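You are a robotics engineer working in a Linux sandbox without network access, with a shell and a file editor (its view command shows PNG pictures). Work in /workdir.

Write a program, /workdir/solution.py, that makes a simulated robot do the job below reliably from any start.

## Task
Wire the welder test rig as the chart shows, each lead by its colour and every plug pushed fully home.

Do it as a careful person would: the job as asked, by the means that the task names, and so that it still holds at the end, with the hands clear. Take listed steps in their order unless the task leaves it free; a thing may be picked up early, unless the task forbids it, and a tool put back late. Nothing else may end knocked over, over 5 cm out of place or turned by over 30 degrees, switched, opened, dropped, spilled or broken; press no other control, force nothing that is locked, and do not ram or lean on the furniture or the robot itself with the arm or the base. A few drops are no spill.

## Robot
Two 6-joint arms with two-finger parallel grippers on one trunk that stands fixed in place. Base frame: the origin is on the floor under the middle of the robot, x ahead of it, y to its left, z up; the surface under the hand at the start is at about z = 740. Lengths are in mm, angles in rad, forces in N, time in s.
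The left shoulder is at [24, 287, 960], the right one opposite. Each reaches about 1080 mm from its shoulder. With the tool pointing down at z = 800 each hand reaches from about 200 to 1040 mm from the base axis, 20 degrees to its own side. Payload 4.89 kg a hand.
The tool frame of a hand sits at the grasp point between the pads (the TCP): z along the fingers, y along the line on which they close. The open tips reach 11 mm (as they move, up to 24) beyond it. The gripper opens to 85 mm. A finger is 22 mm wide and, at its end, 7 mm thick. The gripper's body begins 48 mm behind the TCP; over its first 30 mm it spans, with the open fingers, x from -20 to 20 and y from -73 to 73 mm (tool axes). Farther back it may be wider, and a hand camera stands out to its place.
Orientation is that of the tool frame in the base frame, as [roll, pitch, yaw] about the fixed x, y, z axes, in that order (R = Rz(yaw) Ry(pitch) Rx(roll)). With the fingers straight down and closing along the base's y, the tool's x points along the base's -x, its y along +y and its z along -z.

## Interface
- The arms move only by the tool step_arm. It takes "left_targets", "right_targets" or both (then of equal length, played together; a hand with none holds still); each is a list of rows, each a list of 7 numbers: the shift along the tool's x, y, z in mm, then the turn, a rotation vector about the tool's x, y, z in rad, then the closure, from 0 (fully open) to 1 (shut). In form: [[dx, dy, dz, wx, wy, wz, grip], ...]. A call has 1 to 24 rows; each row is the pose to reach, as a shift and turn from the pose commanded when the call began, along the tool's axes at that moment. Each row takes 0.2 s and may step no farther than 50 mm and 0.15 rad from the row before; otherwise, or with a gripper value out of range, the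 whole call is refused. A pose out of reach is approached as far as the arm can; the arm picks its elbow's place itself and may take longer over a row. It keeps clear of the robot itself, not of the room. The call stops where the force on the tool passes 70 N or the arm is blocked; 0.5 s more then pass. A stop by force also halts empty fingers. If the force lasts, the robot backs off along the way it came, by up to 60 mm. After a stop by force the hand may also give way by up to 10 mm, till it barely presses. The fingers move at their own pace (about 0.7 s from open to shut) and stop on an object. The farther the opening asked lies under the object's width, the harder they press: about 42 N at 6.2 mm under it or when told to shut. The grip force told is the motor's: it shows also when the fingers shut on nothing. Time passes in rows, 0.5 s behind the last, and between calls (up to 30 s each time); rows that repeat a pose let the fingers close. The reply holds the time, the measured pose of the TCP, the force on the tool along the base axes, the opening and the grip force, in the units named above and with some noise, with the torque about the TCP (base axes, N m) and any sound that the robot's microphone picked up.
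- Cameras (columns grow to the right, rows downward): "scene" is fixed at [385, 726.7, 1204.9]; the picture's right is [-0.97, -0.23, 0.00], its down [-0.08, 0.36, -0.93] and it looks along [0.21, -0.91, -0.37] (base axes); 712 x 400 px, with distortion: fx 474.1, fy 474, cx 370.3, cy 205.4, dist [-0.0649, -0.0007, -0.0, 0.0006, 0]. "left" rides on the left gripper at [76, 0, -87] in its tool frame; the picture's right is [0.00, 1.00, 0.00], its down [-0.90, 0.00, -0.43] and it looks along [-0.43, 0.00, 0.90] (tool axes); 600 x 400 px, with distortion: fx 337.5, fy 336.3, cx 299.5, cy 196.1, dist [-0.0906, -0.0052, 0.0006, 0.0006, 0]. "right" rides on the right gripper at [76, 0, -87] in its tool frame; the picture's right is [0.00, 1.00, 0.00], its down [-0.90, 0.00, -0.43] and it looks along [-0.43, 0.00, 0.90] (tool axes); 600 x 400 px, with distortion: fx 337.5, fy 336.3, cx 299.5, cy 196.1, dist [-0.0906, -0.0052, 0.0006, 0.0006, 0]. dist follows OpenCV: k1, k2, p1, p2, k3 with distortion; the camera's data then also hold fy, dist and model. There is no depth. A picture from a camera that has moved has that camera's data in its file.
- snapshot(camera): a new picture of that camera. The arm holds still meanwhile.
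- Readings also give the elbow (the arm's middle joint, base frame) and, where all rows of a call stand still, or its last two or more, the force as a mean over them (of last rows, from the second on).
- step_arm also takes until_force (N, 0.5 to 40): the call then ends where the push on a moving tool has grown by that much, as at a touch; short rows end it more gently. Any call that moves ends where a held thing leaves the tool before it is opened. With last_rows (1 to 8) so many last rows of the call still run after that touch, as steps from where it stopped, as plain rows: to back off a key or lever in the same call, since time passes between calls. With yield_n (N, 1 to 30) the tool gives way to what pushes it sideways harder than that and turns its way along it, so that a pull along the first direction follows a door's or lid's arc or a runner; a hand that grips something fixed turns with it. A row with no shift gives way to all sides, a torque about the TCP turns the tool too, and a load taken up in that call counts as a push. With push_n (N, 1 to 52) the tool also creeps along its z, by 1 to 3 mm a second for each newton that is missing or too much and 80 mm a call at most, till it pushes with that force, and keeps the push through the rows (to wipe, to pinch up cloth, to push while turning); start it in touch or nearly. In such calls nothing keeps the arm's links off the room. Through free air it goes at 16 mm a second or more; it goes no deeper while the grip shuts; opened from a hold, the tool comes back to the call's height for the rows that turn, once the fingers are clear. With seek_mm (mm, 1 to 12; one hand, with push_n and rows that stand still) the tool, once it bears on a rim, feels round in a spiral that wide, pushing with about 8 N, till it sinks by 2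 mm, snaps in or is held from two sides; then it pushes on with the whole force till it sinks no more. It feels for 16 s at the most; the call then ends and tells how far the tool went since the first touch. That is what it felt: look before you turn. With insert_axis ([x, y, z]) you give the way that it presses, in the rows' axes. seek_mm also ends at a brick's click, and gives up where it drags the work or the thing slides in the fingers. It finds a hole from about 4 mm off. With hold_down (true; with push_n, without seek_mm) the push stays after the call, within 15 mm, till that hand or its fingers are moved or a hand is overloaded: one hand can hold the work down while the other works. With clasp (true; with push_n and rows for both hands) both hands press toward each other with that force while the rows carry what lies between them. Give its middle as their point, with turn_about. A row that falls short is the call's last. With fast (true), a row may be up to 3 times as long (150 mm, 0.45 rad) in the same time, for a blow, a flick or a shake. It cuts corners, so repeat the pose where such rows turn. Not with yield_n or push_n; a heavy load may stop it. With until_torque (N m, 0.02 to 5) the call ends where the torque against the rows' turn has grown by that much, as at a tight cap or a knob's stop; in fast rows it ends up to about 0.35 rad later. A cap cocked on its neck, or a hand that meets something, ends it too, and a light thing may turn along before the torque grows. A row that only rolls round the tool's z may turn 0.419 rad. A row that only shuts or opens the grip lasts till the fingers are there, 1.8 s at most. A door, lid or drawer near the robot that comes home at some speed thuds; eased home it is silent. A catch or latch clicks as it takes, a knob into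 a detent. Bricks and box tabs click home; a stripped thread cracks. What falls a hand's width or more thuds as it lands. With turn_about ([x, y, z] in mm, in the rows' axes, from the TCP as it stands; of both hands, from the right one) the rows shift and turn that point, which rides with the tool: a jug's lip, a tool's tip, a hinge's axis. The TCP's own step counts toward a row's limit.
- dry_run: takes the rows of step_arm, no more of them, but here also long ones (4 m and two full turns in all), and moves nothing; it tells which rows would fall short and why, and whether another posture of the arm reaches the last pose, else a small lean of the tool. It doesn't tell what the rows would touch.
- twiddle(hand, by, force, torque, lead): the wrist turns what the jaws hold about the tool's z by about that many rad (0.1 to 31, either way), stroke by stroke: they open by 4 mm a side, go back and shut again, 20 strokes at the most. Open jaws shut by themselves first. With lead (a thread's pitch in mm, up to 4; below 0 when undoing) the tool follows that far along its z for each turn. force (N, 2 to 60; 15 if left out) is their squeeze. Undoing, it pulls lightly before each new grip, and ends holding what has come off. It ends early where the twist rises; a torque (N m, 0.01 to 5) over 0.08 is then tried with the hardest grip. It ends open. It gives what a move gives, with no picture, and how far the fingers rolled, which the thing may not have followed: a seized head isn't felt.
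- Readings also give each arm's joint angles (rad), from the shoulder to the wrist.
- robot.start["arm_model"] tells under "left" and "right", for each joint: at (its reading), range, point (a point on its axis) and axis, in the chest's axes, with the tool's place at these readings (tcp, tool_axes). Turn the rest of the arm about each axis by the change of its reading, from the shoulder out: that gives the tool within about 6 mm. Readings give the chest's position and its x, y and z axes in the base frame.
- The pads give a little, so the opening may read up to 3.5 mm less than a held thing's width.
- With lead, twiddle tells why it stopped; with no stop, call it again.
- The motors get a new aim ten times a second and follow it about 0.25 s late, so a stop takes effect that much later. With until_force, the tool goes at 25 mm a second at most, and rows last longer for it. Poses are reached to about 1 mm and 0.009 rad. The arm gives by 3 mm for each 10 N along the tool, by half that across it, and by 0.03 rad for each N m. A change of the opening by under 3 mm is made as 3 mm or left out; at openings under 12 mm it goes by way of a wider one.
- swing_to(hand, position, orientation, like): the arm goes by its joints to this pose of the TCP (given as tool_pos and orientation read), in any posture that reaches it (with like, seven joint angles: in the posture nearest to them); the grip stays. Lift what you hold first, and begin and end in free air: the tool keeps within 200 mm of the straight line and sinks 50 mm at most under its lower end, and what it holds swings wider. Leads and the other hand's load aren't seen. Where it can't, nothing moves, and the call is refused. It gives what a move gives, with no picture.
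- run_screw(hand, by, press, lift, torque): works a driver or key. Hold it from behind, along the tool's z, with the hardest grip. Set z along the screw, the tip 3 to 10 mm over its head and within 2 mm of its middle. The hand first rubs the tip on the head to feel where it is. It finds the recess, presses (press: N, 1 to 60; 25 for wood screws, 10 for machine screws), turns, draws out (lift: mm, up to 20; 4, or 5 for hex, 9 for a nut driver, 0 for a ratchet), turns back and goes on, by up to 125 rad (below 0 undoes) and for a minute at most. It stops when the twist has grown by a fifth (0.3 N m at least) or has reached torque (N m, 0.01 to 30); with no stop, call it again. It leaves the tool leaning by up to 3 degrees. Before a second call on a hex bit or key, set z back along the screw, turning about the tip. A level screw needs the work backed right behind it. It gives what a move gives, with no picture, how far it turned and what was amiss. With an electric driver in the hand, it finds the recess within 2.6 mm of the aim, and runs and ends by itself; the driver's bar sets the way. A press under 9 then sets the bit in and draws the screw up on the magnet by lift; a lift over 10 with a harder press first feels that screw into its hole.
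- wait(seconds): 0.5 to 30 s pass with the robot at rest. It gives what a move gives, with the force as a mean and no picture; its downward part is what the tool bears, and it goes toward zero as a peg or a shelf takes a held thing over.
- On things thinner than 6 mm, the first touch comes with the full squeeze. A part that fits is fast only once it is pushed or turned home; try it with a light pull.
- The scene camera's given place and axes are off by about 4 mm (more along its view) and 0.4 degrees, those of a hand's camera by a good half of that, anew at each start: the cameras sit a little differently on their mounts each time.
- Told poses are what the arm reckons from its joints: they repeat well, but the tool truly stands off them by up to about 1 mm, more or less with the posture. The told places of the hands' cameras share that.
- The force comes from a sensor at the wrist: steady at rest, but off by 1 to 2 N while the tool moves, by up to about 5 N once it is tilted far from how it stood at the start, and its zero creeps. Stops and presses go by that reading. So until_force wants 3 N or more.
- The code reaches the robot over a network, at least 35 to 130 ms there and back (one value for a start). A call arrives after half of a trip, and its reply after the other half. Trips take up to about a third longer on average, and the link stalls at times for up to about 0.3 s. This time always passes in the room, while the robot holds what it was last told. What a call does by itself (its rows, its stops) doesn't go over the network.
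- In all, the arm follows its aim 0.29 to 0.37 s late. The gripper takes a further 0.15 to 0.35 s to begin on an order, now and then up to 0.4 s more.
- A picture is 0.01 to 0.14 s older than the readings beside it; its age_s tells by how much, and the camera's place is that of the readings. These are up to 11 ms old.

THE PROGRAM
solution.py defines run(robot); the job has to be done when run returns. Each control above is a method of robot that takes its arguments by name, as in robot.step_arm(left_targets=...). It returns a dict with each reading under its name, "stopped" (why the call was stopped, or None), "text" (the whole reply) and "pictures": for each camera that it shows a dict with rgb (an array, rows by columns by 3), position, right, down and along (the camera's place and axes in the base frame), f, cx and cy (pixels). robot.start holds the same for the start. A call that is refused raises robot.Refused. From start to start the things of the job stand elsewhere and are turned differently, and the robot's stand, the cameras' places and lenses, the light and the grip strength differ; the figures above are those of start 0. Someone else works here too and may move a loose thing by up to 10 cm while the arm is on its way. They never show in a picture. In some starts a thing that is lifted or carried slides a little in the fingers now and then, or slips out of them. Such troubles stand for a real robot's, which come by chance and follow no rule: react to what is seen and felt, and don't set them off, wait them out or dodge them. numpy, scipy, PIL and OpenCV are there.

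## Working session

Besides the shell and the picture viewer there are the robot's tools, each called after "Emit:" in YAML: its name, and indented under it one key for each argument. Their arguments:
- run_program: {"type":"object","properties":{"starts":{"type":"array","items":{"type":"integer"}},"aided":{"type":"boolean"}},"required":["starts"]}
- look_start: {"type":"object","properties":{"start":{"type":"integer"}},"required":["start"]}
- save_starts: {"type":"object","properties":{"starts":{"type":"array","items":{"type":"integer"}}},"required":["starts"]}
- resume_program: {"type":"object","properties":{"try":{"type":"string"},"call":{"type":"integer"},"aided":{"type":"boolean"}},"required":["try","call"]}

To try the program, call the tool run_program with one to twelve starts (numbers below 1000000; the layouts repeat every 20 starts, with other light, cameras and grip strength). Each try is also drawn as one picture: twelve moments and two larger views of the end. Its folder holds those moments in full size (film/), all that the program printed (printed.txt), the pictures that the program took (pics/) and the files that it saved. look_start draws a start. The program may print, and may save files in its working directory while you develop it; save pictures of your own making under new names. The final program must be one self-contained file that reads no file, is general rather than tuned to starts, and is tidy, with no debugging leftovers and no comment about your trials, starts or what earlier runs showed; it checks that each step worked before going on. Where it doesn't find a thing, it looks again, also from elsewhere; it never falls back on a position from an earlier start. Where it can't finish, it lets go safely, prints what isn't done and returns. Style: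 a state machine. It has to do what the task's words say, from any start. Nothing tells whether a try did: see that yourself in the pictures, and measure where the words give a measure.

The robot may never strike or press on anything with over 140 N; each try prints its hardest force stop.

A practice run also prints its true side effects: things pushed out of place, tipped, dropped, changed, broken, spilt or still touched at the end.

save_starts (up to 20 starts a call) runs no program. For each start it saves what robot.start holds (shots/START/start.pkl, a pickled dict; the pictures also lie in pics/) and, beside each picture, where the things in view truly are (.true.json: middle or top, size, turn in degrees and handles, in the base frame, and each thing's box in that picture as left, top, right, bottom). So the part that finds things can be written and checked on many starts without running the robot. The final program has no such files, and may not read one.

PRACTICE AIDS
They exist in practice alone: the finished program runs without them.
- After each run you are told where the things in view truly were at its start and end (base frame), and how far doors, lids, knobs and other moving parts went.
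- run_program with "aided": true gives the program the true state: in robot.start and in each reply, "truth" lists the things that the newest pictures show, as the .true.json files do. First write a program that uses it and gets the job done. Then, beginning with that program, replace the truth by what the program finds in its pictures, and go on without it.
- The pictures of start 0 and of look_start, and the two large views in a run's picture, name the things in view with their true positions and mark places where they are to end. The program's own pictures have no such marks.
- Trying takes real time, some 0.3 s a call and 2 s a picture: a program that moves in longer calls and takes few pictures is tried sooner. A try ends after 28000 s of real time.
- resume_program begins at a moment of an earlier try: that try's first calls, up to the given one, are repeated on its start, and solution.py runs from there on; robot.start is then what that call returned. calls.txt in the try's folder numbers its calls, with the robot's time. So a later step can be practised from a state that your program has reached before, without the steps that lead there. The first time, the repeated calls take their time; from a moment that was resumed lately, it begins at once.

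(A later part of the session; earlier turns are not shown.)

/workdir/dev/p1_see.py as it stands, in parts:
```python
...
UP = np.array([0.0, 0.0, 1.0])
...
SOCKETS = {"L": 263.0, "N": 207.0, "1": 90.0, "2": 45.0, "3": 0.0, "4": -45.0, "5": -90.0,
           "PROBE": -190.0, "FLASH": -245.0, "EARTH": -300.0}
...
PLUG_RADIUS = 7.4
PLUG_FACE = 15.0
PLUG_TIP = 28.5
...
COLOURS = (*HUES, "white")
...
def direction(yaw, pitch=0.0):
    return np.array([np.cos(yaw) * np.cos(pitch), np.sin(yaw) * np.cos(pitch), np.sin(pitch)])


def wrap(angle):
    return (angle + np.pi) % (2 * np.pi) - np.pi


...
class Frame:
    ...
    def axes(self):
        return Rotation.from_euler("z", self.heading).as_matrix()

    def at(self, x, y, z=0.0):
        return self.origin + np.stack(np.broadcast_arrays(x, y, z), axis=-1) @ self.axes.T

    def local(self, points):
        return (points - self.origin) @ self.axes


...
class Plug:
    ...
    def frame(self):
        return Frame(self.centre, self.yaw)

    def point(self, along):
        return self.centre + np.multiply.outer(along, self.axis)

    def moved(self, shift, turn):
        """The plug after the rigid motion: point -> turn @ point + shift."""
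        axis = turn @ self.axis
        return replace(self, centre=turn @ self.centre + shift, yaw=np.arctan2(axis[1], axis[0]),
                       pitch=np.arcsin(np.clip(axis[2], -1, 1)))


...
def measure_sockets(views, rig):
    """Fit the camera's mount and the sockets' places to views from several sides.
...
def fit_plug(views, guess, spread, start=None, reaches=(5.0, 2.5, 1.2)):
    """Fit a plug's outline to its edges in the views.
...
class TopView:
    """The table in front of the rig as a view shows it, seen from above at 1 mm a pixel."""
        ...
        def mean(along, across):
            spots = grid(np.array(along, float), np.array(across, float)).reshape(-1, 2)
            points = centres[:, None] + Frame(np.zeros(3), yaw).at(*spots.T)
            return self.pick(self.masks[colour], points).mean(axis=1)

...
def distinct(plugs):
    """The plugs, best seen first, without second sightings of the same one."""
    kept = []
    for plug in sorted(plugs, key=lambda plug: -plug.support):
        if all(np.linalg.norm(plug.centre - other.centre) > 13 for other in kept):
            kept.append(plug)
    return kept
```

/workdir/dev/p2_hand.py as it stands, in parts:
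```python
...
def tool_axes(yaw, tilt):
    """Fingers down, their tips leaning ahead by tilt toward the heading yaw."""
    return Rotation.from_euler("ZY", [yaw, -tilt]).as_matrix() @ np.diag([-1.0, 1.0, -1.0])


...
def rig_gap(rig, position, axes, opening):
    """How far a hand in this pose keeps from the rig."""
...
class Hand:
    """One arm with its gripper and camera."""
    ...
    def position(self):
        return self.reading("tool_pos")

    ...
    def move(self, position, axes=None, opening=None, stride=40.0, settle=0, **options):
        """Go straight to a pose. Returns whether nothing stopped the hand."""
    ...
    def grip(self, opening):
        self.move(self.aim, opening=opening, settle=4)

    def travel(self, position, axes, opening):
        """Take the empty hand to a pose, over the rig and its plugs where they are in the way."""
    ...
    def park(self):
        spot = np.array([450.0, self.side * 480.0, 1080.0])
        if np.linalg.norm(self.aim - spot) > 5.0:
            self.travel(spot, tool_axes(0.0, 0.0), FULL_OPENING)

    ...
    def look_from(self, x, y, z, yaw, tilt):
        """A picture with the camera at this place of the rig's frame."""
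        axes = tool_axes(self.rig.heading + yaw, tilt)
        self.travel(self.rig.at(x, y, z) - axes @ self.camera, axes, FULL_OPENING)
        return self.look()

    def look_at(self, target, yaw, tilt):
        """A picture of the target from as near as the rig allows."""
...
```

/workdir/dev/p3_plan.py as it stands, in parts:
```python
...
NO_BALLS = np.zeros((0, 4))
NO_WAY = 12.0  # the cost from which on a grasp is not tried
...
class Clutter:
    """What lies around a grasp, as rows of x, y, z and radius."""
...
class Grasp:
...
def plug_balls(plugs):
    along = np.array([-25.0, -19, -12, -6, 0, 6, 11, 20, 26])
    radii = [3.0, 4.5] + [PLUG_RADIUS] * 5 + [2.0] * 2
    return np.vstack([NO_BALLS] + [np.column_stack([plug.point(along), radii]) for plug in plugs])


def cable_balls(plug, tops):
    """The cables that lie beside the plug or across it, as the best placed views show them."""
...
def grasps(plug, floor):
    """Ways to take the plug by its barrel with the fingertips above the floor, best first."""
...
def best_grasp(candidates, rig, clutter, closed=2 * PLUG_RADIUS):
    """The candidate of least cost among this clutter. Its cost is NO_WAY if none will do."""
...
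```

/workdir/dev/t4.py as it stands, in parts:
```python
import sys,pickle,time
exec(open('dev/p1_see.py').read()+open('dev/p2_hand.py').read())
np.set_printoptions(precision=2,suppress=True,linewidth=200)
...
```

```bash
cd /workdir && python3 - <<'EOF'
s=open('dev/p1_see.py').read()
s=s.replace('''        return Rotation.from_euler("z", self.heading).as_matrix()
''','''        cos, sin = np.cos(self.heading), np.sin(self.heading)
        return np.array([[cos, -sin, 0.0], [sin, cos, 0.0], [0.0, 0.0, 1.0]])
''')
open('dev/p1_see.py','w').write(s)
s=open('dev/p2_hand.py').read()
s=s.replace('''    return Rotation.from_euler("ZY", [yaw, -tilt]).as_matrix() @ np.diag([-1.0, 1.0, -1.0])
''','''    return np.column_stack([-direction(yaw, tilt), direction(yaw + np.pi / 2),
                            direction(yaw, tilt - np.pi / 2)])
''')
open('dev/p2_hand.py','w').write(s)
EOF
cat > dev/p4_job.py <<'EOF'


# ---------------------------------------------------------------- the job

CARRY_HEIGHT = 78.0  # of a carried plug over the table, clear of the seated ones
HOVER = 22.0  # between pin and socket while aiming
PIN_LENGTH = PLUG_TIP - PLUG_FACE
PUSH_LIMIT = 52.0
MOST_STATES = 400


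class State(Enum):
    FIND_RIG = auto()
    CALIBRATE = auto()
    READ_CHART = auto()
    SURVEY = auto()
    CHOOSE = auto()
    INSPECT = auto()
    FREE = auto()
    GRASP = auto()
    CARRY = auto()
    AIM = auto()
    ENTER = auto()
    PUSH = auto()
    RELEASE = auto()
    REGRIP = auto()
    PUT_DOWN = auto()
    VERIFY = auto()
    FINISH = auto()


class Job:
    """The state machine. Each state is the method of its name and returns the next state."""

    def __init__(self, robot):
        self.left, self.right = self.hands = Hand(robot, "left"), Hand(robot, "right")
        self.chart = {}  # socket -> colour
        self.seated = set()  # sockets whose plug is home
        self.loose, self.tops = [], []  # plugs on the table and the views that show them
        self.setbacks = []  # plug, cost: grasps that proved harder than they looked
        self.hand = self.plug = self.socket = None  # the move under way
        self.plan = None  # its grasp
        self.held = None  # its plug in the tool frame
        self.target = None  # the mouth of its socket
        self.regrips = 0

    def run(self):
        state = State.FIND_RIG
        for _ in range(MOST_STATES):
            if state is State.FINISH:
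                break
            state = getattr(self, state.name.lower())()
        self.finish()

    # ------------------------------------------------------------ helpers

    def take_hand(self, *places):
        """Work with the hand on the side of these places, and park the other."""
        self.hand = self.left if np.mean(places, axis=0)[1] > 0 else self.right
        (self.right if self.hand is self.left else self.left).park()

    def open_sockets(self, colour):
        return [socket for socket in SOCKETS
                if self.chart[socket] == colour and socket not in self.seated]

    def home(self, socket, hand):
        """A plug as it stands when it is home in the socket."""
        heading = hand.rig.heading
        return Plug(self.chart[socket], hand.sockets[socket] - PLUG_FACE * direction(heading), heading)

    def seated_balls(self, sockets, hand):
        return plug_balls([self.home(socket, hand) for socket in sockets])

    def clutter(self, plug, tops, hand):
        others = [other for other in self.loose if np.linalg.norm(other.centre - plug.centre) > 10]
        return Clutter(self.seated_balls(self.seated, hand), plug_balls(others), cable_balls(plug, tops))

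    def setback(self, plug):
        return sum(cost for other, cost in self.setbacks
                   if other.colour == plug.colour and np.linalg.norm(other.centre - plug.centre) < 10)

    def give_way(self):
        """Leave the plug lying after a failed attempt, and make it a worse choice."""
        self.setbacks.append((self.plug, 0.4 * NO_WAY))
        self.held = None
        self.withdraw()
        return State.SURVEY

    def withdraw(self):
        hand = self.hand
        if hand.opening < 20.0:
            hand.grip(23.0)
        hand.move(hand.aim - 60.0 * hand.aim_axes[:, 2], stride=15.0, settle=1)

    def holding(self):
        return 2 * PLUG_RADIUS - 2.5 < self.hand.width < 2 * PLUG_RADIUS + 1.2

    def in_hand(self):
        return self.held.moved(self.hand.position, self.hand.axes)

    def note_hold(self, plug):
        """Keep where the plug is in the closed fingers, which centre and align it."""
        hand = self.hand
        held = plug.moved(-hand.position @ hand.axes, hand.axes.T)
        self.held = replace(held, centre=held.centre * [1, 0, 1], yaw=np.pi)

    def bring(self, tip, **options):
        """Put the held plug's tip at a place, level and square to the rig."""
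        axes = tool_axes(self.hand.rig.heading, self.held.pitch)
        return self.hand.move(tip - axes @ self.held.point(PLUG_TIP), axes, **options)

    def depth(self):
        """How far the held plug's pin is in its socket."""
        return (self.in_hand().point(PLUG_TIP) - self.target) @ direction(self.hand.rig.heading)

    def gap(self, socket, view):
        """How far the plug in this socket stands off from home, or None if none shows."""
        home = self.home(socket, self.hand)
        fits = [fit_plug([view], home, (8.0, 0.7, 0.4, 0.02, 0.02),
                         replace(home, centre=home.point(-out))) for out in (0.0, 5.0, 10.0)]
        plug = max(fits, key=lambda fit: fit.support)
        return (home.centre - plug.centre) @ home.axis if plug.support > 0.45 else None

    # ------------------------------------------------------------ getting to know the rig

    def find_rig(self):
        for x, y, z, tilt in ((480, 240, 1000, 0.55), (420, 300, 1060, 0.6), (540, 200, 1040, 0.4)):
            for hand in (self.right, self.left):
                hand.move(np.array([x, hand.side * y - 40.0, z]), tool_axes(0.0, tilt), settle=1)
            rig = find_rig([hand.look() for hand in self.hands])
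            if rig:
                self.left.rig = self.right.rig = rig
                return State.CALIBRATE
        print("The rig was not found.")
        return State.FINISH

    def calibrate(self):
        for hand, other, middle in ((self.right, self.left, -150), (self.left, self.right, 130)):
            other.park()
            views = []
            for nearer in (0, 25, -25):
                views += [hand.look_from(x + nearer, middle + y + nearer, z, yaw, tilt)
                          for x, y, z, yaw, tilt in (
                              (-230, 0, 210, 0.0, 0.5), (-190, 110, 160, -0.6, 0.5),
                              (-215, 0, 100, 0.0, 0.85), (-190, -110, 160, 0.6, 0.5),
                              (-160, 0, 175, 0.0, 0.1))]
                measured = measure_sockets(views, hand.rig)
                if measured:
                    hand.mount, hand.rig, hand.sockets = measured
                    break
            else:
                print("The sockets could not be measured.")
                return State.FINISH
        return State.READ_CHART

    def read_chart(self):
        readings = []
        for x, y, z, tilt in ((-160, 0, 290, 1.13), (-120, 30, 270, 1.13), (-200, 40, 310, 1.13),
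                              (-140, -40, 300, 1.05), (-100, 0, 320, 1.0), (-180, 80, 260, 1.2)):
            reading = read_chart(self.left.look_from(x, y, z, 0.0, tilt), self.left.rig)
            if reading and reading in readings:
                self.chart = reading
                print("Chart:", ", ".join(f"{socket} {colour}" for socket, colour in reading.items()))
                return State.SURVEY
            readings.append(reading)
        print("The chart could not be read.")
        return State.FINISH

    # ------------------------------------------------------------ getting hold of a plug

    def survey(self):
        if len(self.seated) == len(SOCKETS):
            return State.VERIFY
        self.loose, self.tops = [], []
        for x, y, z, yaw, tilt in ((-200, 180, 290, 0.0, -0.1), (-260, 150, 200, 0.0, 0.2),
                                   (-300, 300, 330, 0.0, -0.3), (-230, 220, 190, -0.6, 0.25)):
            for hand in sorted(self.hands, key=lambda hand: hand is not self.hand):
                view = hand.look_from(x, hand.side * y - 15, z, hand.side * yaw, tilt)
                self.tops.append(TopView(view, hand.rig))
            found = {colour: distinct([plug for top in self.tops for plug in top.plugs(colour)])
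                     [:len(self.open_sockets(colour))] for colour in COLOURS}
            self.loose = sum(found.values(), [])
            if len(self.loose) + len(self.seated) == len(SOCKETS):
                break
        return State.CHOOSE if self.loose else State.FINISH

    def choose(self):
        hand, moves = self.left, []
        for colour in COLOURS:
            plugs = sorted((plug for plug in self.loose if plug.colour == colour),
                           key=lambda plug: -hand.rig.local(plug.centre)[1])
            sockets = self.open_sockets(colour)
            if len(plugs) == 1:
                sockets.sort(key=lambda socket: np.linalg.norm(hand.sockets[socket] - plugs[0].centre))
            moves += zip(plugs, sockets)

        costs, harm = np.zeros(len(moves)), np.zeros((len(moves), len(moves)))
        for i, (plug, _) in enumerate(moves):
            candidates = grasps(plug, hand.rig.origin[2])

            def cost_with(sockets):
                clutter = Clutter(self.seated_balls(sockets, hand), NO_BALLS, NO_BALLS)
                return best_grasp(candidates, hand.rig, clutter).cost

            bare = cost_with(self.seated)
            costs[i] = self.setback(plug) + best_grasp(
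                candidates, hand.rig, self.clutter(plug, self.tops, hand)).cost
            for j, (_, socket) in enumerate(moves):
                if j != i and np.linalg.norm(hand.sockets[socket] - plug.centre) < 110:
                    harm[i, j] = cost_with(self.seated | {socket}) - bare
        best = np.argmin(costs + opening_costs(harm) + 10 * NO_WAY * (costs >= NO_WAY))
        self.plug, self.socket = moves[best]
        self.take_hand(self.plug.centre, hand.sockets[self.socket])
        return State.INSPECT

    def inspect(self):
        hand, expected = self.hand, self.plug
        guessed = best_grasp(grasps(expected, hand.rig.origin[2]), hand.rig,
                             self.clutter(expected, self.tops, hand)).cost
        views = [hand.look_at(expected.centre, yaw, 0.1) for yaw in (0.6, -0.6)]
        tops = [TopView(view, hand.rig) for view in views]
        fits = []
        for top in tops:
            for seen in top.plugs(expected.colour):
                if np.linalg.norm(seen.centre - expected.centre) < 20:
                    sight = seen.centre - top.view.position
                    fits += [fit_plug(views, replace(seen, centre=seen.centre + rise * sight / sight[2]),
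                                      (5.0, 5.0, 4.0, 0.2, 0.15)) for rise in (0.0, 8.0)]
        plug = max(fits, key=lambda fit: fit.support, default=None)
        if plug is None or plug.support < 0.35:
            self.setbacks.append((expected, 0.5 * NO_WAY))
            return State.FREE if self.setback(expected) > NO_WAY else State.SURVEY

        self.loose = [plug if other is expected else other for other in self.loose]
        self.plug, self.tops = plug, tops + self.tops
        floor = max(hand.rig.origin[2], plug.centre[2] - 10.0)
        self.plan = best_grasp(grasps(plug, floor), hand.rig, self.clutter(plug, tops, hand))
        if self.plan.cost > guessed + 2.0 and not self.setback(plug) and len(self.loose) > 1:
            self.setbacks.append((plug, 0.01))
            return State.CHOOSE
        return State.GRASP if self.plan.cost + self.setback(plug) < NO_WAY else State.FREE

    def descend(self, grasp):
        """Lower the open fingers into the grasp, or onto what lies just under it."""
        hand, down = self.hand, grasp.axes[:, 2]
        rest = hand.force
        if not hand.move(grasp.position - 8.0 * down, stride=5.0, until_force=6.0):
            return False
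        for short in (5.0, 2.5, 0.0):
            hand.move(grasp.position - short * down, settle=1)
            if (hand.force - rest)[2] > 3.5:
                hand.move(hand.position - 0.8 * down, settle=1)
                break
        return hand.position[2] - grasp.position[2] < 5.5

    def grasp(self):
        hand, plan = self.hand, self.plan
        hand.travel(plan.position - 70.0 * plan.axes[:, 2], plan.axes, plan.opening)
        seen = fit_plug([hand.look()], self.plug, (4.0, 4.0, 0.5, 0.15, 0.03))
        if seen.support < 0.3 or np.linalg.norm(seen.centre - self.plug.centre) > 3.0:
            return self.give_way()
        if not self.descend(plan):
            return self.give_way()
        hand.grip(0.0)
        if hand.width > 2 * PLUG_RADIUS + 1.2 and hand.position[2] < plan.position[2] + 2.0:
            hand.grip(plan.opening)
            hand.move(hand.aim - 3.5 * plan.axes[:, 2])
            hand.grip(0.0)
        if not self.holding():
            return self.give_way()
        self.note_hold(self.plug)
        return State.CARRY

    def free(self):
        """Pull a plug that can't be taken where it lies into the open by its cable."""
        print("cannot free", self.plug)
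        return State.FINISH

    # ------------------------------------------------------------ plugging it in

    def carry(self):
        hand, rig = self.hand, self.hand.rig
        x, y, z = rig.local(self.in_hand().centre)
        back = min(x - 12.0, -82.0)
        start = hand.aim
        gently = dict(stride=10.0, until_force=7.0)
        lane = rig.local(hand.sockets[self.socket])[1]
        went = (hand.move(start + 4.0 * UP, stride=4.0)
                and hand.move(start + rig.axes @ [back - x, 0.0, 16.0], **gently)
                and hand.move(start + rig.axes @ [back - x, 0.0, CARRY_HEIGHT - z], **gently)
                and self.bring(rig.at(-55.0, lane, CARRY_HEIGHT), **gently)
                and self.bring(rig.at(-HOVER, lane, CARRY_HEIGHT - 10.0), **gently)
                and self.bring(hand.sockets[self.socket] - HOVER * rig.axes[:, 0], settle=1, **gently))
        if not self.holding():
            print(f"A {self.plug.colour} plug slipped out of the fingers.")
            return self.give_way()
        return State.AIM if went else State.PUT_DOWN

    def aim(self):
        hand = self.hand
        view = hand.look()
        self.target = hand.sockets[self.socket]
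        return State.ENTER

    def enter(self):
        """Feel the pin into the socket, trying the places around the aim in turn."""
        hand, rig = self.hand, self.hand.rig
        for aside, up in ((0, 0), (0, 2.5), (0, -2.5), (2.5, 0), (-2.5, 0), (0, 5), (0, -5)):
            mouth = self.target + rig.axes @ [0.0, aside, up]
            self.bring(mouth - 5.0 * rig.axes[:, 0], stride=8.0, settle=2)
            rest, touched = hand.force, None
            for ahead in np.arange(-2.0, 12.0, 1.5):
                self.bring(mouth + ahead * rig.axes[:, 0])
                push, depth = (rest - hand.force) @ rig.axes[:, 0], self.depth()
                if touched is None and push > 2.5:
                    touched = depth
                if push > 10.0 or depth > 7.0:
                    break
            if not self.holding():
                return self.give_way()
            if depth > 3.0 and (touched is None or depth > touched + 1.5 or depth > 7.0):
                self.rest = rest
                return State.PUSH
            self.bring(mouth - 5.0 * rig.axes[:, 0], stride=8.0)
        return State.PUT_DOWN

    def push(self):
        """Push till the plug has snapped in and bears on the socket, giving way sideways."""
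        hand, inward = self.hand, self.hand.rig.axes[:, 0]
        hand.heard, after_snap = "", 0
        for _ in range(30):
            force = hand.force - self.rest
            push = -force @ inward
            after_snap += "snap" in hand.heard
            if (after_snap > 3 or push > PUSH_LIMIT or not self.holding()
                    or rig_gap(hand.rig, hand.position, hand.axes, hand.width) < -0.5):
                break
            hand.move(hand.aim + 1.3 * inward + 0.08 * (force + push * inward))
        hand.move(hand.aim + (hand.force - self.rest) @ inward * 0.3 * inward, stride=3.0, settle=1)
        return State.RELEASE

    def release(self):
        hand, socket = self.hand, self.socket
        snapped = "snap" in hand.heard and "pop" not in hand.heard
        self.withdraw()
        self.held = None
        gap = self.gap(socket, hand.look())
        if gap is None:
            gap = self.gap(socket, hand.look_at(hand.sockets[socket], 0.5 * hand.side, 0.25))
        if gap is None:
            return State.SURVEY
        if gap < (2.5 if snapped else 0.8) or self.regrips >= 3:
            print(f"The {self.chart[socket]} plug is in {socket}.")
            self.seated.add(socket)
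            self.setbacks, self.regrips = [], 0
            return State.SURVEY
        home = self.home(socket, hand)
        self.plug = replace(home, centre=home.point(-gap))
        return State.REGRIP

    def regrip(self):
        """Take a plug that stands off in its socket anew, to push it home."""
        hand, plug = self.hand, self.plug
        self.regrips += 1
        axes = tool_axes(plug.yaw, 0.26)
        plan = Grasp(plug.point(-5.0) - 14.0 * axes[:, 2], axes, 24.0, 0.0)
        hand.travel(plan.position - 60.0 * axes[:, 2], axes, plan.opening)
        self.rest = hand.force
        if self.descend(plan):
            hand.grip(0.0)
        if not self.holding():
            hand.heard = ""
            return State.RELEASE
        self.note_hold(plug)
        return State.PUSH

    def put_down(self):
        """Lay the held plug on the table, well in front of the rig."""
        hand, rig = self.hand, self.hand.rig
        x, y, z = rig.local(self.in_hand().point(PLUG_TIP))
        self.bring(rig.at(min(x, -90.0), y, z), stride=10.0, until_force=7.0)
        x, y, z = rig.local(self.in_hand().point(PLUG_TIP))
        self.bring(rig.at(x, y, PLUG_RADIUS + 3.0), stride=3.0, until_force=5.0)
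        self.plug = self.in_hand()
        return self.give_way()

    # ------------------------------------------------------------ the end

    def verify(self):
        return State.FINISH

    def finish(self):
        if self.held:
            self.put_down()
        for hand in self.hands:
            if hand.rig:
                hand.park()
        missing = [socket for socket in SOCKETS if socket not in self.seated]
        print("Not plugged: " + ", ".join(missing) if missing else "The rig is wired as the chart shows.")


def run(robot):
    Job(robot).run()
EOF
cat > dev/p9_dev.py <<'EOF'


# ================================================================ dev hooks
import pickle, time
np.set_printoptions(precision=1, suppress=True, linewidth=200)
LOG = open('log.txt', 'w')
SHOTS = []
CUR = {}
def log(*a):
    print(*a, file=LOG, flush=True)
def ps(p):
    return 'None' if p is None else f"{p.colour}{p.centre} y{np.degrees(p.yaw):.0f} p{np.degrees(p.pitch):.1f} s{p.support:.2f}"

class Spy:
    def __init__(self, robot):
        self.robot, self.start, self.n, self.Refused = robot, robot.start, 0, robot.Refused
        self.t = 0
    def __getattr__(self, name):
        f = getattr(self.robot, name)
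        def call(**k):
            r = f(**k); self.n += 1
            self.last = r
            if name == 'step_arm':
                self.t = r['time_s']
                h = 'left' if 'left_targets' in k else 'right'
                heard = [l for l in r['text'].splitlines() if l.startswith('heard')]
                if CUR.get('state') in ('grasp', 'carry', 'enter', 'push', 'release', 'regrip', 'put_down', 'free', 'aim') or r['stopped'] or heard:
                    j = CUR['job']
                    d = f"d={j.depth():.1f}" if j.held is not None and j.target is not None and CUR['state'] in ('enter', 'push') else ''
                    log(f"      #{self.n} {h[0]} {np.array(r[h+'_tool_pos'])} F{np.array(r[h+'_contact_force'])} w{r[h+'_gripper_width']} {d}", r['stopped'] or '', heard or '')
            return r
        return call

_look = Hand.look
def look(self):
    v = _look(self)
    r = self.robot.last
    j = CUR['job']
    SHOTS.append(dict(hand=self.name, pic=r['pictures'][self.name], pos=self.position, axes=self.axes, width=self.width, camera=self.camera,
                      mount=self.mount, rig=self.rig and (self.rig.origin, self.rig.heading), sockets=self.sockets, state=CUR['state'], call=self.robot.n,
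                      truth=r.get('truth'), socket=j.socket, seated=set(j.seated),
                      plug=j.plug and (j.plug.colour, j.plug.centre, j.plug.yaw, j.plug.pitch),
                      held=j.held and (j.held.colour, j.held.centre, j.held.yaw, j.held.pitch)))
    log(f"    shot {len(SHOTS)-1} call {self.robot.n} {self.name} off {np.linalg.norm(self.aim-self.position):.1f}")
    return v
Hand.look = look

def hook(name):
    f = getattr(Job, name)
    def g(self):
        CUR['state'], CUR['job'] = name, self
        t = time.process_time(); spy = self.left.robot
        log(f"{name} call {spy.n} t={spy.t:.0f}")
        r = f(self)
        if name == 'survey':
            rig = self.left.rig
            log('   ', len(self.tops), 'views', ' '.join(f"{p.colour[0]}({rig.local(p.centre)[0]:.0f},{rig.local(p.centre)[1]:.0f},{np.degrees(wrap(p.yaw)):.0f},{p.support:.1f})" for p in self.loose))
        if name == 'calibrate':
            for h in self.hands: log('   ', h.name, h.rig and h.rig.origin, h.mount[:3], np.degrees(h.mount[3:]))
        if name == 'choose': log('   ', self.hand.name, ps(self.plug), '->', self.socket)
        if name == 'inspect':
            log('   ', ps(self.plug))
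            if r is State.GRASP:
                a = self.plan.axes
                log(f"    cost {self.plan.cost:.1f} open {self.plan.opening} tilt {np.degrees(np.arccos(-a[2,2])):.0f} local {self.plug.frame.local(self.plan.position)}")
        if name in ('grasp', 'aim', 'regrip'): log('    held', ps(self.held))
        log(f"  -> {r and r.name} cpu {time.process_time()-t:.1f}")
        return r
    setattr(Job, name, g)
for s in State: hook(s.name.lower())

_gap = Job.gap
def gap(self, socket, view):
    r = _gap(self, socket, view); log('    gap', socket, r); return r
Job.gap = gap
_oc = opening_costs
def opening_costs(harm):
    r = _oc(harm); import sys
    fr = sys._getframe(1).f_locals
    log('   ', ' '.join(f"{s}:{c:.1f}+{o:.1f}" for (p, s), c, o in zip(fr['moves'], fr['costs'], r)))
    return r

def run(robot):
    t = time.time()
    try:
        Job(Spy(robot)).run()
    finally:
        log('real', time.time() - t)
        pickle.dump(SHOTS, open('shots.pkl', 'wb'))
EOF
cat > dev/build.sh <<'EOF'
#!/bin/bash
cd /workdir
cat dev/p1_see.py dev/p2_hand.py dev/p3_plan.py dev/p4_job.py > solution.py
[ "$1" = final ] || cat dev/p9_dev.py >> solution.py
python3 -m py_compile solution.py && wc -l solution.py
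EOF
chmod +x dev/build.sh; dev/build.sh
```

```text
1280 solution.py
```

Emit:
run_program:
  starts: [1]
  aided: true

```text
start 1: the program ran to its end; ended at 881 s after 565 calls; force stops 5, the hardest at 104 N; side effects: tr red lead is still touched; picture: runs/009_start1/film.png
truly, at the start (base frame, mm): red test lead middle [510.0, 48.0, 743.0]; red test plug middle [613.0, 102.0, 747.0], turned -84.0 degrees; red test plug middle [622.0, 16.0, 747.0], turned -84.0 degrees; blue test lead middle [541.0, 214.0, 743.0]; blue test plug middle [638.0, 279.0, 747.0], turned -78.0 degrees; blue test plug middle [656.0, 195.0, 747.0], turned -78.0 degrees; green test lead middle [454.0, -290.0, 741.0]; green test plug middle [552.0, -227.0, 747.0], turned -79.0 degrees; green test plug middle [568.0, -310.0, 747.0], turned -79.0 degrees; white test lead middle [586.0, -92.0, 743.0]; white test plug middle [691.0, -42.0, 747.0], turned -87.0 degrees; white test plug middle [696.0, -128.0, 747.0], turned -87.0 degrees; yellow test lead middle [479.0, -118.0, 743.0]; yellow test plug middle [583.0, -66.0, 748.0], turned -86.0 degrees; yellow test plug middle [590.0, -152.0, 747.0], turned -85.0 degrees
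truly, at the end (base frame, mm): red test lead middle [650.0, 86.0, 825.0]; red test plug middle [731.0, 193.0, 782.0], turned -90.0 degrees; red test plug middle [729.0, -24.0, 783.0], turned -93.0 degrees; blue test lead middle [634.0, 70.0, 792.0]; blue test plug middle [731.0, 137.0, 782.0], turned -90.0 degrees; blue test plug middle [631.0, 75.0, 773.0], turned -31.0 degrees; green test lead middle [640.0, -276.0, 764.0]; green test plug middle [731.0, -160.0, 782.0], turned -90.0 degrees; green test plug middle [731.0, -370.0, 782.0], turned -90.0 degrees; white test lead middle [641.0, -188.0, 763.0]; white test plug middle [731.0, -71.0, 782.0], turned -89.0 degrees; yellow test lead middle [636.0, -206.0, 762.0]; yellow test plug middle [731.0, -115.0, 782.0], turned -90.0 degrees; yellow test plug middle [731.0, -315.0, 782.0], turned -90.0 degrees; cotton wiping cloth middle [673.0, -673.0, 758.0], its own corners [[627.0, -669.0, 741.0], [680.0, -783.0, 756.0], [615.0, -712.0, 777.0], [748.0, -547.0, 743.0]], 22% lying open
Chart: L red, N blue, 1 blue, 2 red, 3 white, 4 yellow, 5 green, PROBE white, FLASH yellow, EARTH green
The red plug is in L.
The red plug is in 2.
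The green plug is in EARTH.
The blue plug is in N.
The white plug is in PROBE.
The green plug is in 5.
The white plug is in 3.
The yellow plug is in 4.
The yellow plug is in FLASH.
Not plugged: 1
```

View /workdir/runs/009_start1/film.png

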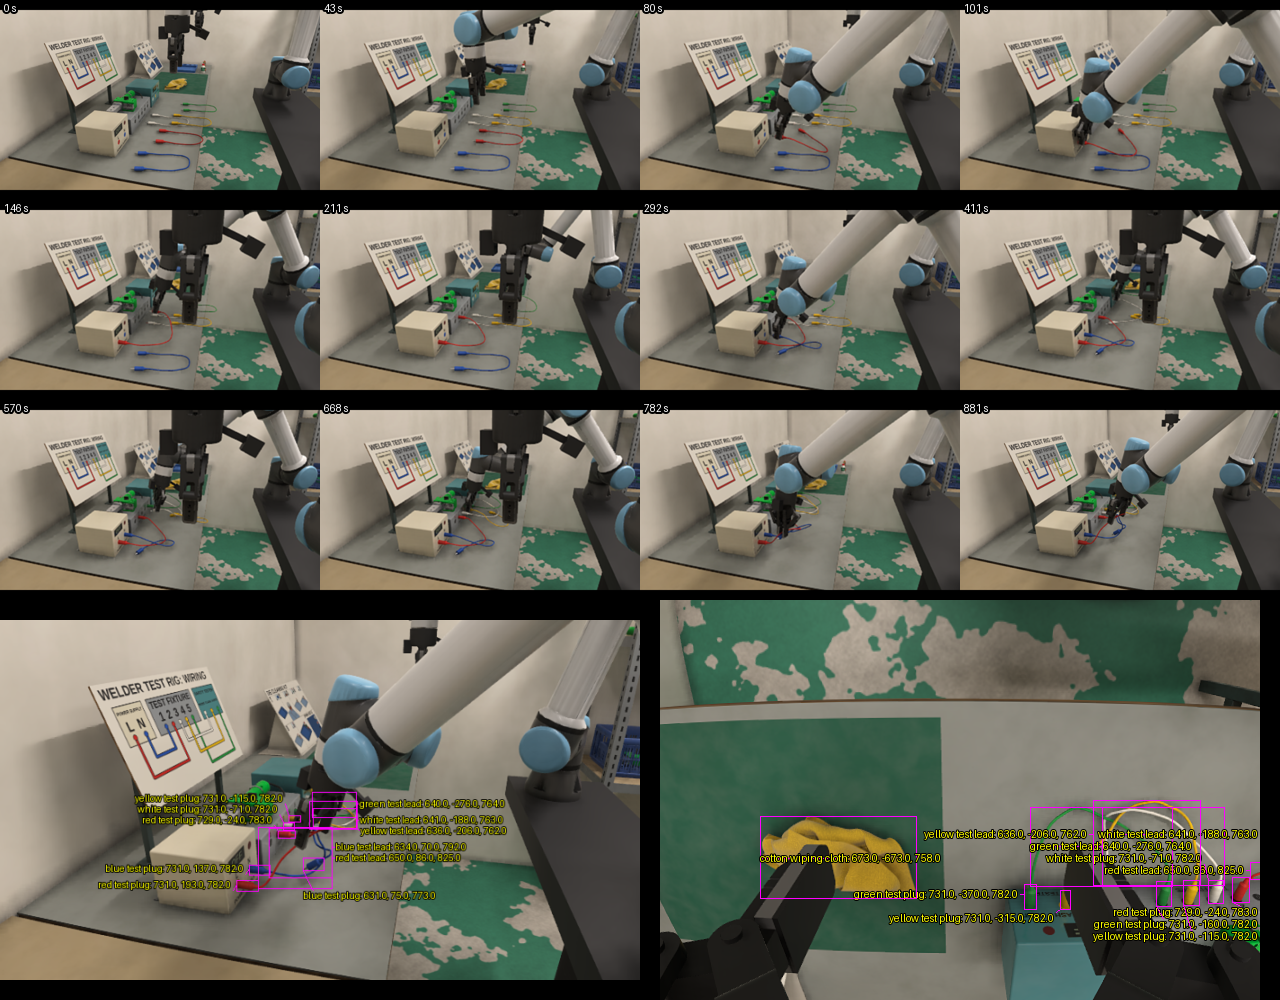

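```bash
cd /workdir; grep -v "^      #" runs/009_start1/log.txt | grep -v "shot\|^  ->" | cut -c1-230 | awk '{ if ($0 ~ /^[a-z_]+ call/) printf "\n%s@%s ", $1,$3; else printf "%s", $0 }' | grep -v "^\(carry\|enter\|push\|aim\)" ; grep "^      #" runs/009_start1/log.txt | awk 'NF>10' | grep -v "d=" | head -30
```

```text
find_rig@0 
calibrate@4     left [745.  -69.3 739.8] [ 2.3  0.2 -0.7] [ 0.2 -0.   0.1]    right [745.5 -69.9 739.6] [ 4.5  1.  -0.4] [-0.2  0.   0.1]
read_chart@26 
survey@30     2 views r(-133,172,6,1.0) r(-125,86,6,1.0) y(-156,-82,5,1.0) y(-163,4,4,1.0) g(-194,-157,11,1.0) g(-178,-240,11,1.0) b(-109,350,13,1.0) b(-90,266,13,1.0) w(-54,28,4,1.0) w(-51,-57,2,0.9)
choose@34     L:0.0+0.0 2:0.0+0.0 4:1.5+0.0 FLASH:3.0+0.0 5:0.0+0.3 EARTH:0.0+0.0 N:0.0+0.0 1:0.0+0.0 3:0.0+0.0 PROBE:0.0+0.0    left red[611.6 102.8 747.1] y6 p-0.7 s1.00 -> L
inspect@35     red[612.1 102.1 746.8] y6 p-0.7 s1.00    cost 0.0 open 28.0 tilt 14 local [-5.  -0.  19.5]
grasp@39     held red[-0.3 -0.  20. ] y180 p14.9 s1.00
release@72     gap L -1.33287786550458
survey@75     2 views r(-118,91,-45,1.0) y(-163,4,4,1.0) y(-156,-82,5,1.0) g(-194,-157,11,1.0) g(-178,-240,11,0.9) b(-109,350,13,1.0) b(-90,265,13,0.7) w(-54,29,5,1.0) w(-51,-57,3,1.0)
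choose@79     2:0.0+0.0 4:2.0+0.0 FLASH:2.5+0.0 5:0.0+0.3 EARTH:0.0+0.0 N:0.0+0.0 1:2.0+0.0 3:0.0+0.0 PROBE:0.0+0.0    right red[626.6  22.1 747. ] y-45 p-0.9 s1.00 -> 2
inspect@80     red[627.1  22.  746.4] y-46 p1.0 s0.92    cost 0.0 open 28.0 tilt 16 local [-5.5  0.  19.9]
grasp@84     held red[ 0.7  0.  20.4] y180 p15.0 s0.92
release@116     gap 2 1.1949917970388282
survey@119     2 views y(-163,4,4,1.0) y(-156,-82,5,1.0) g(-178,-240,11,1.0) g(-194,-157,11,1.0) b(-108,351,13,1.0) b(-90,266,12,0.9) w(-51,-57,2,0.9) w(-55,28,5,0.8)
choose@123     4:2.0+0.0 FLASH:2.5+0.0 5:0.0+0.3 EARTH:0.0+0.0 N:0.0+0.0 1:1.3+0.0 3:0.0+0.0 PROBE:0.0+0.0    right green[ 566.6 -309.7  746.9] y11 p-0.8 s0.98 -> EARTH
inspect@124     green[ 566.7 -310.   747.3] y11 p-0.8 s0.94    cost 0.0 open 28.0 tilt 14 local [-4.9  0.  18.9]
grasp@128     held green[-0.3  0.  19.6] y180 p15.1 s0.94
release@163     gap EARTH -1.92963857524239
survey@166     2 views y(-163,4,4,1.0) y(-156,-82,5,1.0) g(-183,-154,65,1.0) b(-108,350,13,1.0) b(-90,265,13,0.9) w(-55,28,4,1.0) w(-51,-58,2,0.9)
choose@170     4:2.5+0.0 FLASH:2.5+0.0 5:0.0+0.3 N:0.0+0.0 1:1.3+0.0 3:0.0+0.0 PROBE:0.0+0.0    left blue[636.6 280.7 747.1] y13 p-0.7 s1.00 -> N
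inspect@171     blue[635.7 279.4 748.1] y12 p-0.7 s1.00    cost 0.0 open 28.0 tilt 14 local [-4.9 -0.  18.2]
grasp@175     held blue[-1.  -0.  18.9] y180 p15.0 s1.00
release@210     gap N -1.8062931866661964
survey@213     2 views y(-163,4,4,1.0) y(-156,-82,5,1.0) g(-182,-154,65,1.0) b(-79,254,68,0.8) w(-54,28,4,1.0) w(-51,-57,3,0.9)
choose@217     4:2.0+0.0 FLASH:2.5+0.0 5:0.0+0.3 1:2.9+0.0 3:0.0+0.0 PROBE:0.0+0.0    right white[690.8 -40.9 746.8] y4 p-0.9 s0.96 -> 3
inspect@218     white[689.2 -41.5 747.3] y3 p-0.8 s0.94    cost 1.4 open 28.0 tilt 10 local [-6.8  0.  22.2]
grasp@222     held None
survey@226     2 views y(-163,4,4,1.0) y(-155,-82,5,1.0) g(-182,-155,66,1.0) b(-77,255,69,0.8) w(-51,-57,3,1.0) w(-54,28,4,0.9)
choose@230     4:2.0+0.0 FLASH:2.5+0.0 5:0.0+0.3 1:4.9+0.0 3:4.8+0.0 PROBE:0.0+0.0    right white[ 694.  -126.6  747. ] y3 p-0.6 s0.98 -> PROBE
inspect@231     white[ 694.4 -127.4  747.6] y3 p-0.5 s0.96    cost 0.0 open 28.0 tilt 14 local [-5.   0.  18.5]
grasp@235     held white[-1.8 -0.  18.6] y180 p14.2 s0.96
release@277     gap PROBE -1.830962031252681
survey@280     2 views y(-144,-61,-16,1.0) y(-154,-85,9,1.0) g(-182,-155,66,1.0) b(-77,255,69,0.8) w(-56,25,31,0.9)
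choose@284     4:9.7+0.0 FLASH:2.2+0.0 5:0.0+0.0 1:4.9+0.0 3:0.0+0.0    right green[ 562.5 -223.8  746.9] y66 p-0.4 s1.00 -> 5
inspect@285     green[ 561.8 -223.4  749.9] y65 p0.2 s0.74    cost 0.0 open 28.0 tilt 15 local [-5.3  0.  16.7]
grasp@289     held green[-1.4 -0.  18.3] y180 p14.1 s0.74
release@357     gap 5 -0.3165780295765694
survey@360     2 views y(-154,-85,10,1.0) y(-144,-61,-16,1.0) b(-78,255,69,0.8) w(-56,24,31,1.0)
choose@364     4:10.6+0.0 FLASH:2.3+0.0 1:4.9+0.0 3:0.0+0.0    right white[689.3 -44.9 746.9] y31 p-1.8 s0.96 -> 3
inspect@365     white[688.  -45.2 747.9] y30 p-3.1 s0.90    cost 0.0 open 28.0 tilt 12 local [-4.1 -0.  18. ]
grasp@369     held white[ 0.   0.  17.4] y180 p14.2 s0.90
release@408     gap 3 1.106118195085875
survey@411     2 views y(-132,-88,-6,1.0) y(-112,-62,-37,1.0) b(-77,254,69,0.8)
choose@415     4:1.5+0.0 FLASH:0.3+0.0 1:4.9+0.0    right yellow[ 612.7 -157.2  746.9] y-6 p-0.7 s1.00 -> FLASH
inspect@416     yellow[ 612.6 -157.   746.9] y-6 p0.3 s0.94
choose@420     4:1.5+0.0 FLASH:3.6+0.0 1:4.9+0.0    right yellow[ 632.6 -131.6  747. ] y-37 p1.5 s0.96 -> 4
inspect@420     yellow[ 631.5 -132.2  748.2] y-32 p-8.8 s0.94    cost 2.1 open 19.0 tilt 6 local [-1.9  0.  17. ]
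grasp@424     held yellow[ 0.8  0.  16.3] y180 p14.5 s0.94
release@455     gap 4 -0.16968692923973763
survey@458     2 views y(-127,-106,-25,1.0) b(-77,254,69,0.8)
choose@462     FLASH:0.0+0.0 1:4.8+0.0    right yellow[ 617.8 -175.7  747. ] y-25 p-1.1 s1.00 -> FLASH
inspect@463     yellow[ 617.9 -176.7  746.8] y-25 p-0.1 s0.78    cost 0.0 open 28.0 tilt 15 local [-5.2  0.  19.4]
grasp@467     held yellow[ 1.2 -0.  19.1] y180 p14.3 s0.78
release@497     gap FLASH -2.1238474166917953
survey@500     2 views b(-77,254,69,0.8)
choose@504     1:4.8+0.0    left blue[667.5 185.1 747. ] y69 p-1.1 s0.78 -> 1
inspect@505     blue[666.9 184.5 747.8] y70 p1.6 s0.80    cost 0.2 open 28.0 tilt 12 local [-7.7 -0.  18.3]
grasp@509     held blue[-3.3 -0.  19.5] y180 p10.4 s0.80
put_down@520 
survey@524     2 views b(-118,132,24,0.8)
choose@528     1:7.0+0.0    left blue[627.2  63.1 747.2] y24 p-0.6 s0.76 -> 1
inspect@529     blue[624.8  63.6 754.1] y25 p2.1 s0.72    cost 7.0 open 28.0 tilt 17 local [-5.9  0.  16.8]
grasp@533     held blue[-2.9  0.  19.4] y180 p14.3 s0.72
put_down@543 
survey@547     8 views 
finish@563 real 1252.3133897781372
      #40 l [590.   99.8 834. ] F[ 0.6  0.  -0.4] w28.4   
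      #85 r [610.2  39.4 833.4] F[ 0.  -0.2  0. ] w28.4   
      #88 r [622.1  27.3 771. ] F[-0.2 -0.2  0. ] w28.4   
      #89 r [623.4  26.6 769. ] F[-0.3  0.2  0. ] w28.4   
      #129 r [ 544.6 -314.4  833.2] F[ 0.1 -0.2  0.5] w28.4   
      #131 r [ 559.6 -311.1  773. ] F[-0.2 -0.2 -0.8] w28.4   
      #132 r [ 560.6 -310.8  771. ] F[ 0.  -0.1 -0.7] w28.4   
      #141 r [ 688.2 -369.5  800.2] F[ 0.2 -0.3 -0.4] w14.8   
      #164 r [ 724.8 -370.4  801.2] F[ 0.2  0.  -0.7] w23.2   
      #185 l [617.8 278.6 836. ] F[ 0.2  0.6 -0.7] w14.8   
      #212 l [709.3 138.1 859.4] F[ 0.7  0.5 -1. ] w23.6   
      #225 r [679.4 -42.2 793.2] F[-0.7 -1.   2.5] w28.0  stopped in row 13 (right hand): the force on the tool changed by as much as was asked; the commanded pose now lies on the row's line, as far along as the tool got 
      #236 r [ 671.2 -128.   833.3] F[ 0.   0.  -0.3] w28.4   
      #238 r [ 686.5 -128.   772.8] F[ 0.  -0.3  0.2] w28.4   
      #239 r [ 687.  -128.   769.8] F[ 0.1 -1.1 -0.5] w28.4   
      #240 r [ 687.1 -127.7  767.8] F[ 0.1 -0.9 -0.9] w28.4   
      #292 r [ 558.6 -230.4  774.8] F[-0.4 -0.6 -1. ] w27.6   
      #297 r [ 559.2 -228.6  771.6] F[-0.7 -0.9 -1. ] w14.8   
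      #298 r [ 547.5 -228.4  783.4] F[ 0.2 -0.2 -1.3] w14.8   
      #302 r [ 689.1 -159.8  798.3] F[ 0.1 -0.6  0. ] w14.8   
      #425 r [ 625.7 -127.4  833.7] F[-0.6  0.   0. ] w18.8   
      #432 r [ 630.6 -131.7  768. ] F[-0.9  0.  -1.6] w14.8   
      #434 r [ 619.6 -131.5  834. ] F[-0.2  0.7 -1. ] w14.8   
      #468 r [ 599.5 -167.1  834.2] F[-0.2 -0.1 -1. ] w28.0   
      #470 r [ 613.2 -174.2  773. ] F[-0.5  0.3 -0.5] w28.0   
      #474 r [ 614.9 -174.9  765.6] F[-0.9  0.4  0. ] w14.4   
      #476 r [ 603.5 -174.8  782. ] F[-1.1  0.3 -0.9] w14.4   
      #477 r [ 604.1 -175.1  836.5] F[ 0.4  0.7 -1.3] w14.4   
      #480 r [ 692.8 -314.9  799.8] F[-0.3 -0.1 -1. ] w14.4   
      #520 l [656.   24.5 834.8] F[ 1.4  4.8 -0.6] w14.8  stopped in row 16 (left hand): the force on the tool changed by as much as was asked; the commanded pose now lies on the row's line, as far along as the tool got 
```

```bash
cd /workdir && awk '/grasp call 509/,0' runs/009_start1/log.txt | cut -c1-200; cat > dev/m.py <<'EOF'
import pickle,cv2,numpy as np,sys
S=pickle.load(open(sys.argv[1]+'/shots.pkl','rb'))
idx=eval(sys.argv[2]); n=int(sys.argv[3]) if len(sys.argv)>3 else 3
ims=[S[i]['pic']['rgb'][:,:600,::-1].copy() for i in idx]
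for i,im in zip(idx,ims): cv2.putText(im,f"{i} {S[i]['state']}",(5,25),0,0.8,(0,0,255),2)
while len(ims)%n: ims.append(ims[0]*0)
cv2.imwrite('tmp/a.png',np.vstack([np.hstack(ims[j:j+n]) for j in range(0,len(ims),n)]))
EOF
```

```text
grasp call 509 t=761
      #510 l [659.4 165.  834.2] F[0.4 1.  0. ] w28.0   
    shot 88 call 511 left off 1.3
      #512 l [663.2 176.8 773.9] F[-0.4  0.   0.3] w28.0   
      #513 l [664.1 177.9 771. ] F[-0.1  1.5  0.4] w28.0   
      #514 l [663.7 177.8 768.1] F[-0.2  1.   0.7] w28.0   
      #515 l [663.9 178.  766.1] F[-0.4  0.7  0.5] w28.0   
      #516 l [663.8 177.9 766.2] F[-0.4  0.7  0.6] w14.4   
    held blue[-3.3 -0.  19.5] y180 p10.4 s0.80
  -> CARRY cpu 0.1
carry call 516 t=776
      #517 l [664.5 178.1 769.6] F[-1.   0.9 -0.1] w14.4   
      #518 l [652.4 178.1 781.5] F[ 2.7  1.5 -0.6] w14.4   
      #519 l [652.9 178.2 835.2] F[ 1.6  0.8 -3.5] w14.4   
      #520 l [656.   24.5 834.8] F[ 1.4  4.8 -0.6] w14.8  stopped in row 16 (left hand): the force on the tool changed by as much as was asked; the commanded pose now lies on the row's line, as far al
  -> PUT_DOWN cpu 0.0
put_down call 520 t=789
      #521 l [625.6  27.2 835. ] F[ 3.2  8.3 -2.1] w14.8  stopped in row 4 (left hand): the force on the tool changed by as much as was asked; the commanded pose now lies on the row's line, as far alo
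      #522 l [624.8  24.8 772.1] F[1.7 4.1 3.2] w14.4   
      #523 l [625.   24.7 772.2] F[1.3 0.8 1.1] w23.2   
      #524 l [614.   25.2 829. ] F[ 0.9  1.7 -0.7] w23.6   
  -> SURVEY cpu 0.0
survey call 524 t=802
    shot 89 call 526 left off 3.0
    shot 90 call 528 right off 4.1
    2 views b(-118,132,24,0.8)
  -> CHOOSE cpu 1.0
choose call 528 t=806
    1:7.0+0.0
    left blue[627.2  63.1 747.2] y24 p-0.6 s0.76 -> 1
  -> INSPECT cpu 0.1
inspect call 529 t=810
    shot 91 call 531 left off 3.2
    shot 92 call 533 left off 3.6
    blue[624.8  63.6 754.1] y25 p2.1 s0.72
    cost 7.0 open 28.0 tilt 17 local [-5.9  0.  16.8]
  -> GRASP cpu 0.8
grasp call 533 t=815
      #534 l [600.   49.5 839.4] F[1.1 0.4 0.3] w28.4   
    shot 93 call 535 left off 3.4
      #536 l [616.1  57.  779.8] F[-0.2  0.9  0.2] w28.4   
      #537 l [617.2  57.4 776.7] F[-0.1  0.5  0.8] w28.4   
      #538 l [618.   57.5 774.6] F[0.1 0.6 0.2] w28.4   
      #539 l [618.6  57.9 771.8] F[0.2 0.6 0.6] w28.4   
      #540 l [618.5  57.8 771.9] F[0.4 0.6 0.5] w14.8   
    held blue[-2.9  0.  19.4] y180 p14.3 s0.72
  -> CARRY cpu 0.1
carry call 540 t=828
      #541 l [618.5  57.8 775.9] F[ 0.1  0.3 -0.1] w14.8   
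      #542 l [606.5  57.8 788.1] F[ 1.6  1.4 -0.4] w14.8   
      #543 l [607.9  59.8 825.7] F[ 3.3  4.1 -1.9] w14.8  stopped in row 5 (left hand): the force on the tool changed by as much as was asked; the commanded pose now lies on the row's line, as far alo
  -> PUT_DOWN cpu 0.0
put_down call 543 t=834
      #544 l [607.2  67.2 828.3] F[ 2.3 -0.6 -0.7] w14.8  stopped in row 4 (left hand): the force on the tool changed by as much as was asked; the commanded pose now lies on the row's line, as far alo
      #545 l [607.3  71.3 771.1] F[ 3.7 -1.3  0.4] w14.8  stopped in row 21 (left hand): the force on the tool changed by as much as was asked; the commanded pose now lies on the row's line, as far al
      #546 l [606.1  72.1 771.3] F[1.8 0.1 0.1] w23.2   
      #547 l [597.4  72.7 826.8] F[22.7 -2.5 -9.3] w23.6   
  -> SURVEY cpu 0.0
survey call 547 t=846
      #548 l [623.2  81.5 865.7] F[ 20.6  -8.7 -13.4] w26.8  stopped in row 4 (left hand): the force on the tool passed its limit at 82 N (the readings are from after the stop); the commanded pose is 
    shot 94 call 549 left off 0.0
    shot 95 call 551 right off 4.5
      #552 l [599.   73.4 856.2] F[ 18.4  -7.4 -10.3] w34.4  stopped in row 3 (left hand): the force on the tool passed its limit at 79 N (the readings are from after the stop); the commanded pose is 
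    shot 96 call 553 left off 0.0
    shot 97 call 555 right off 4.2
      #556 l [598.5  98.1 863.6] F[ 25.1 -14.9 -16.7] w63.6  stopped in row 3 (left hand): the force on the tool passed its limit at 99 N (the readings are from after the stop); the commanded pose is 
    shot 98 call 557 left off 0.0
    shot 99 call 559 right off 5.8
      #560 l [612.7  92.  851.8] F[ 26.2  -6.3 -14.4] w79.2  stopped in row 7 (left hand): the force on the tool passed its limit at 78 N (the readings are from after the stop); the commanded pose is 
    shot 100 call 561 left off 0.0
    shot 101 call 563 right off 3.3
    8 views 
  -> FINISH cpu 11.2
finish call 563 t=870
      #564 l [618.3 109.8 860.2] F[ 22.4 -17.8 -14.9] w81.6  stopped in row 3 (left hand): the force on the tool passed its limit at 104 N (the readings are from after the stop); the commanded pose is
  -> None cpu 0.0
real 1252.3133897781372
```

```bash
cd /workdir && python3 dev/m.py runs/009_start1 "[38,86,88,89,91,93,94,96,100]"
```

```text
(no output)
```

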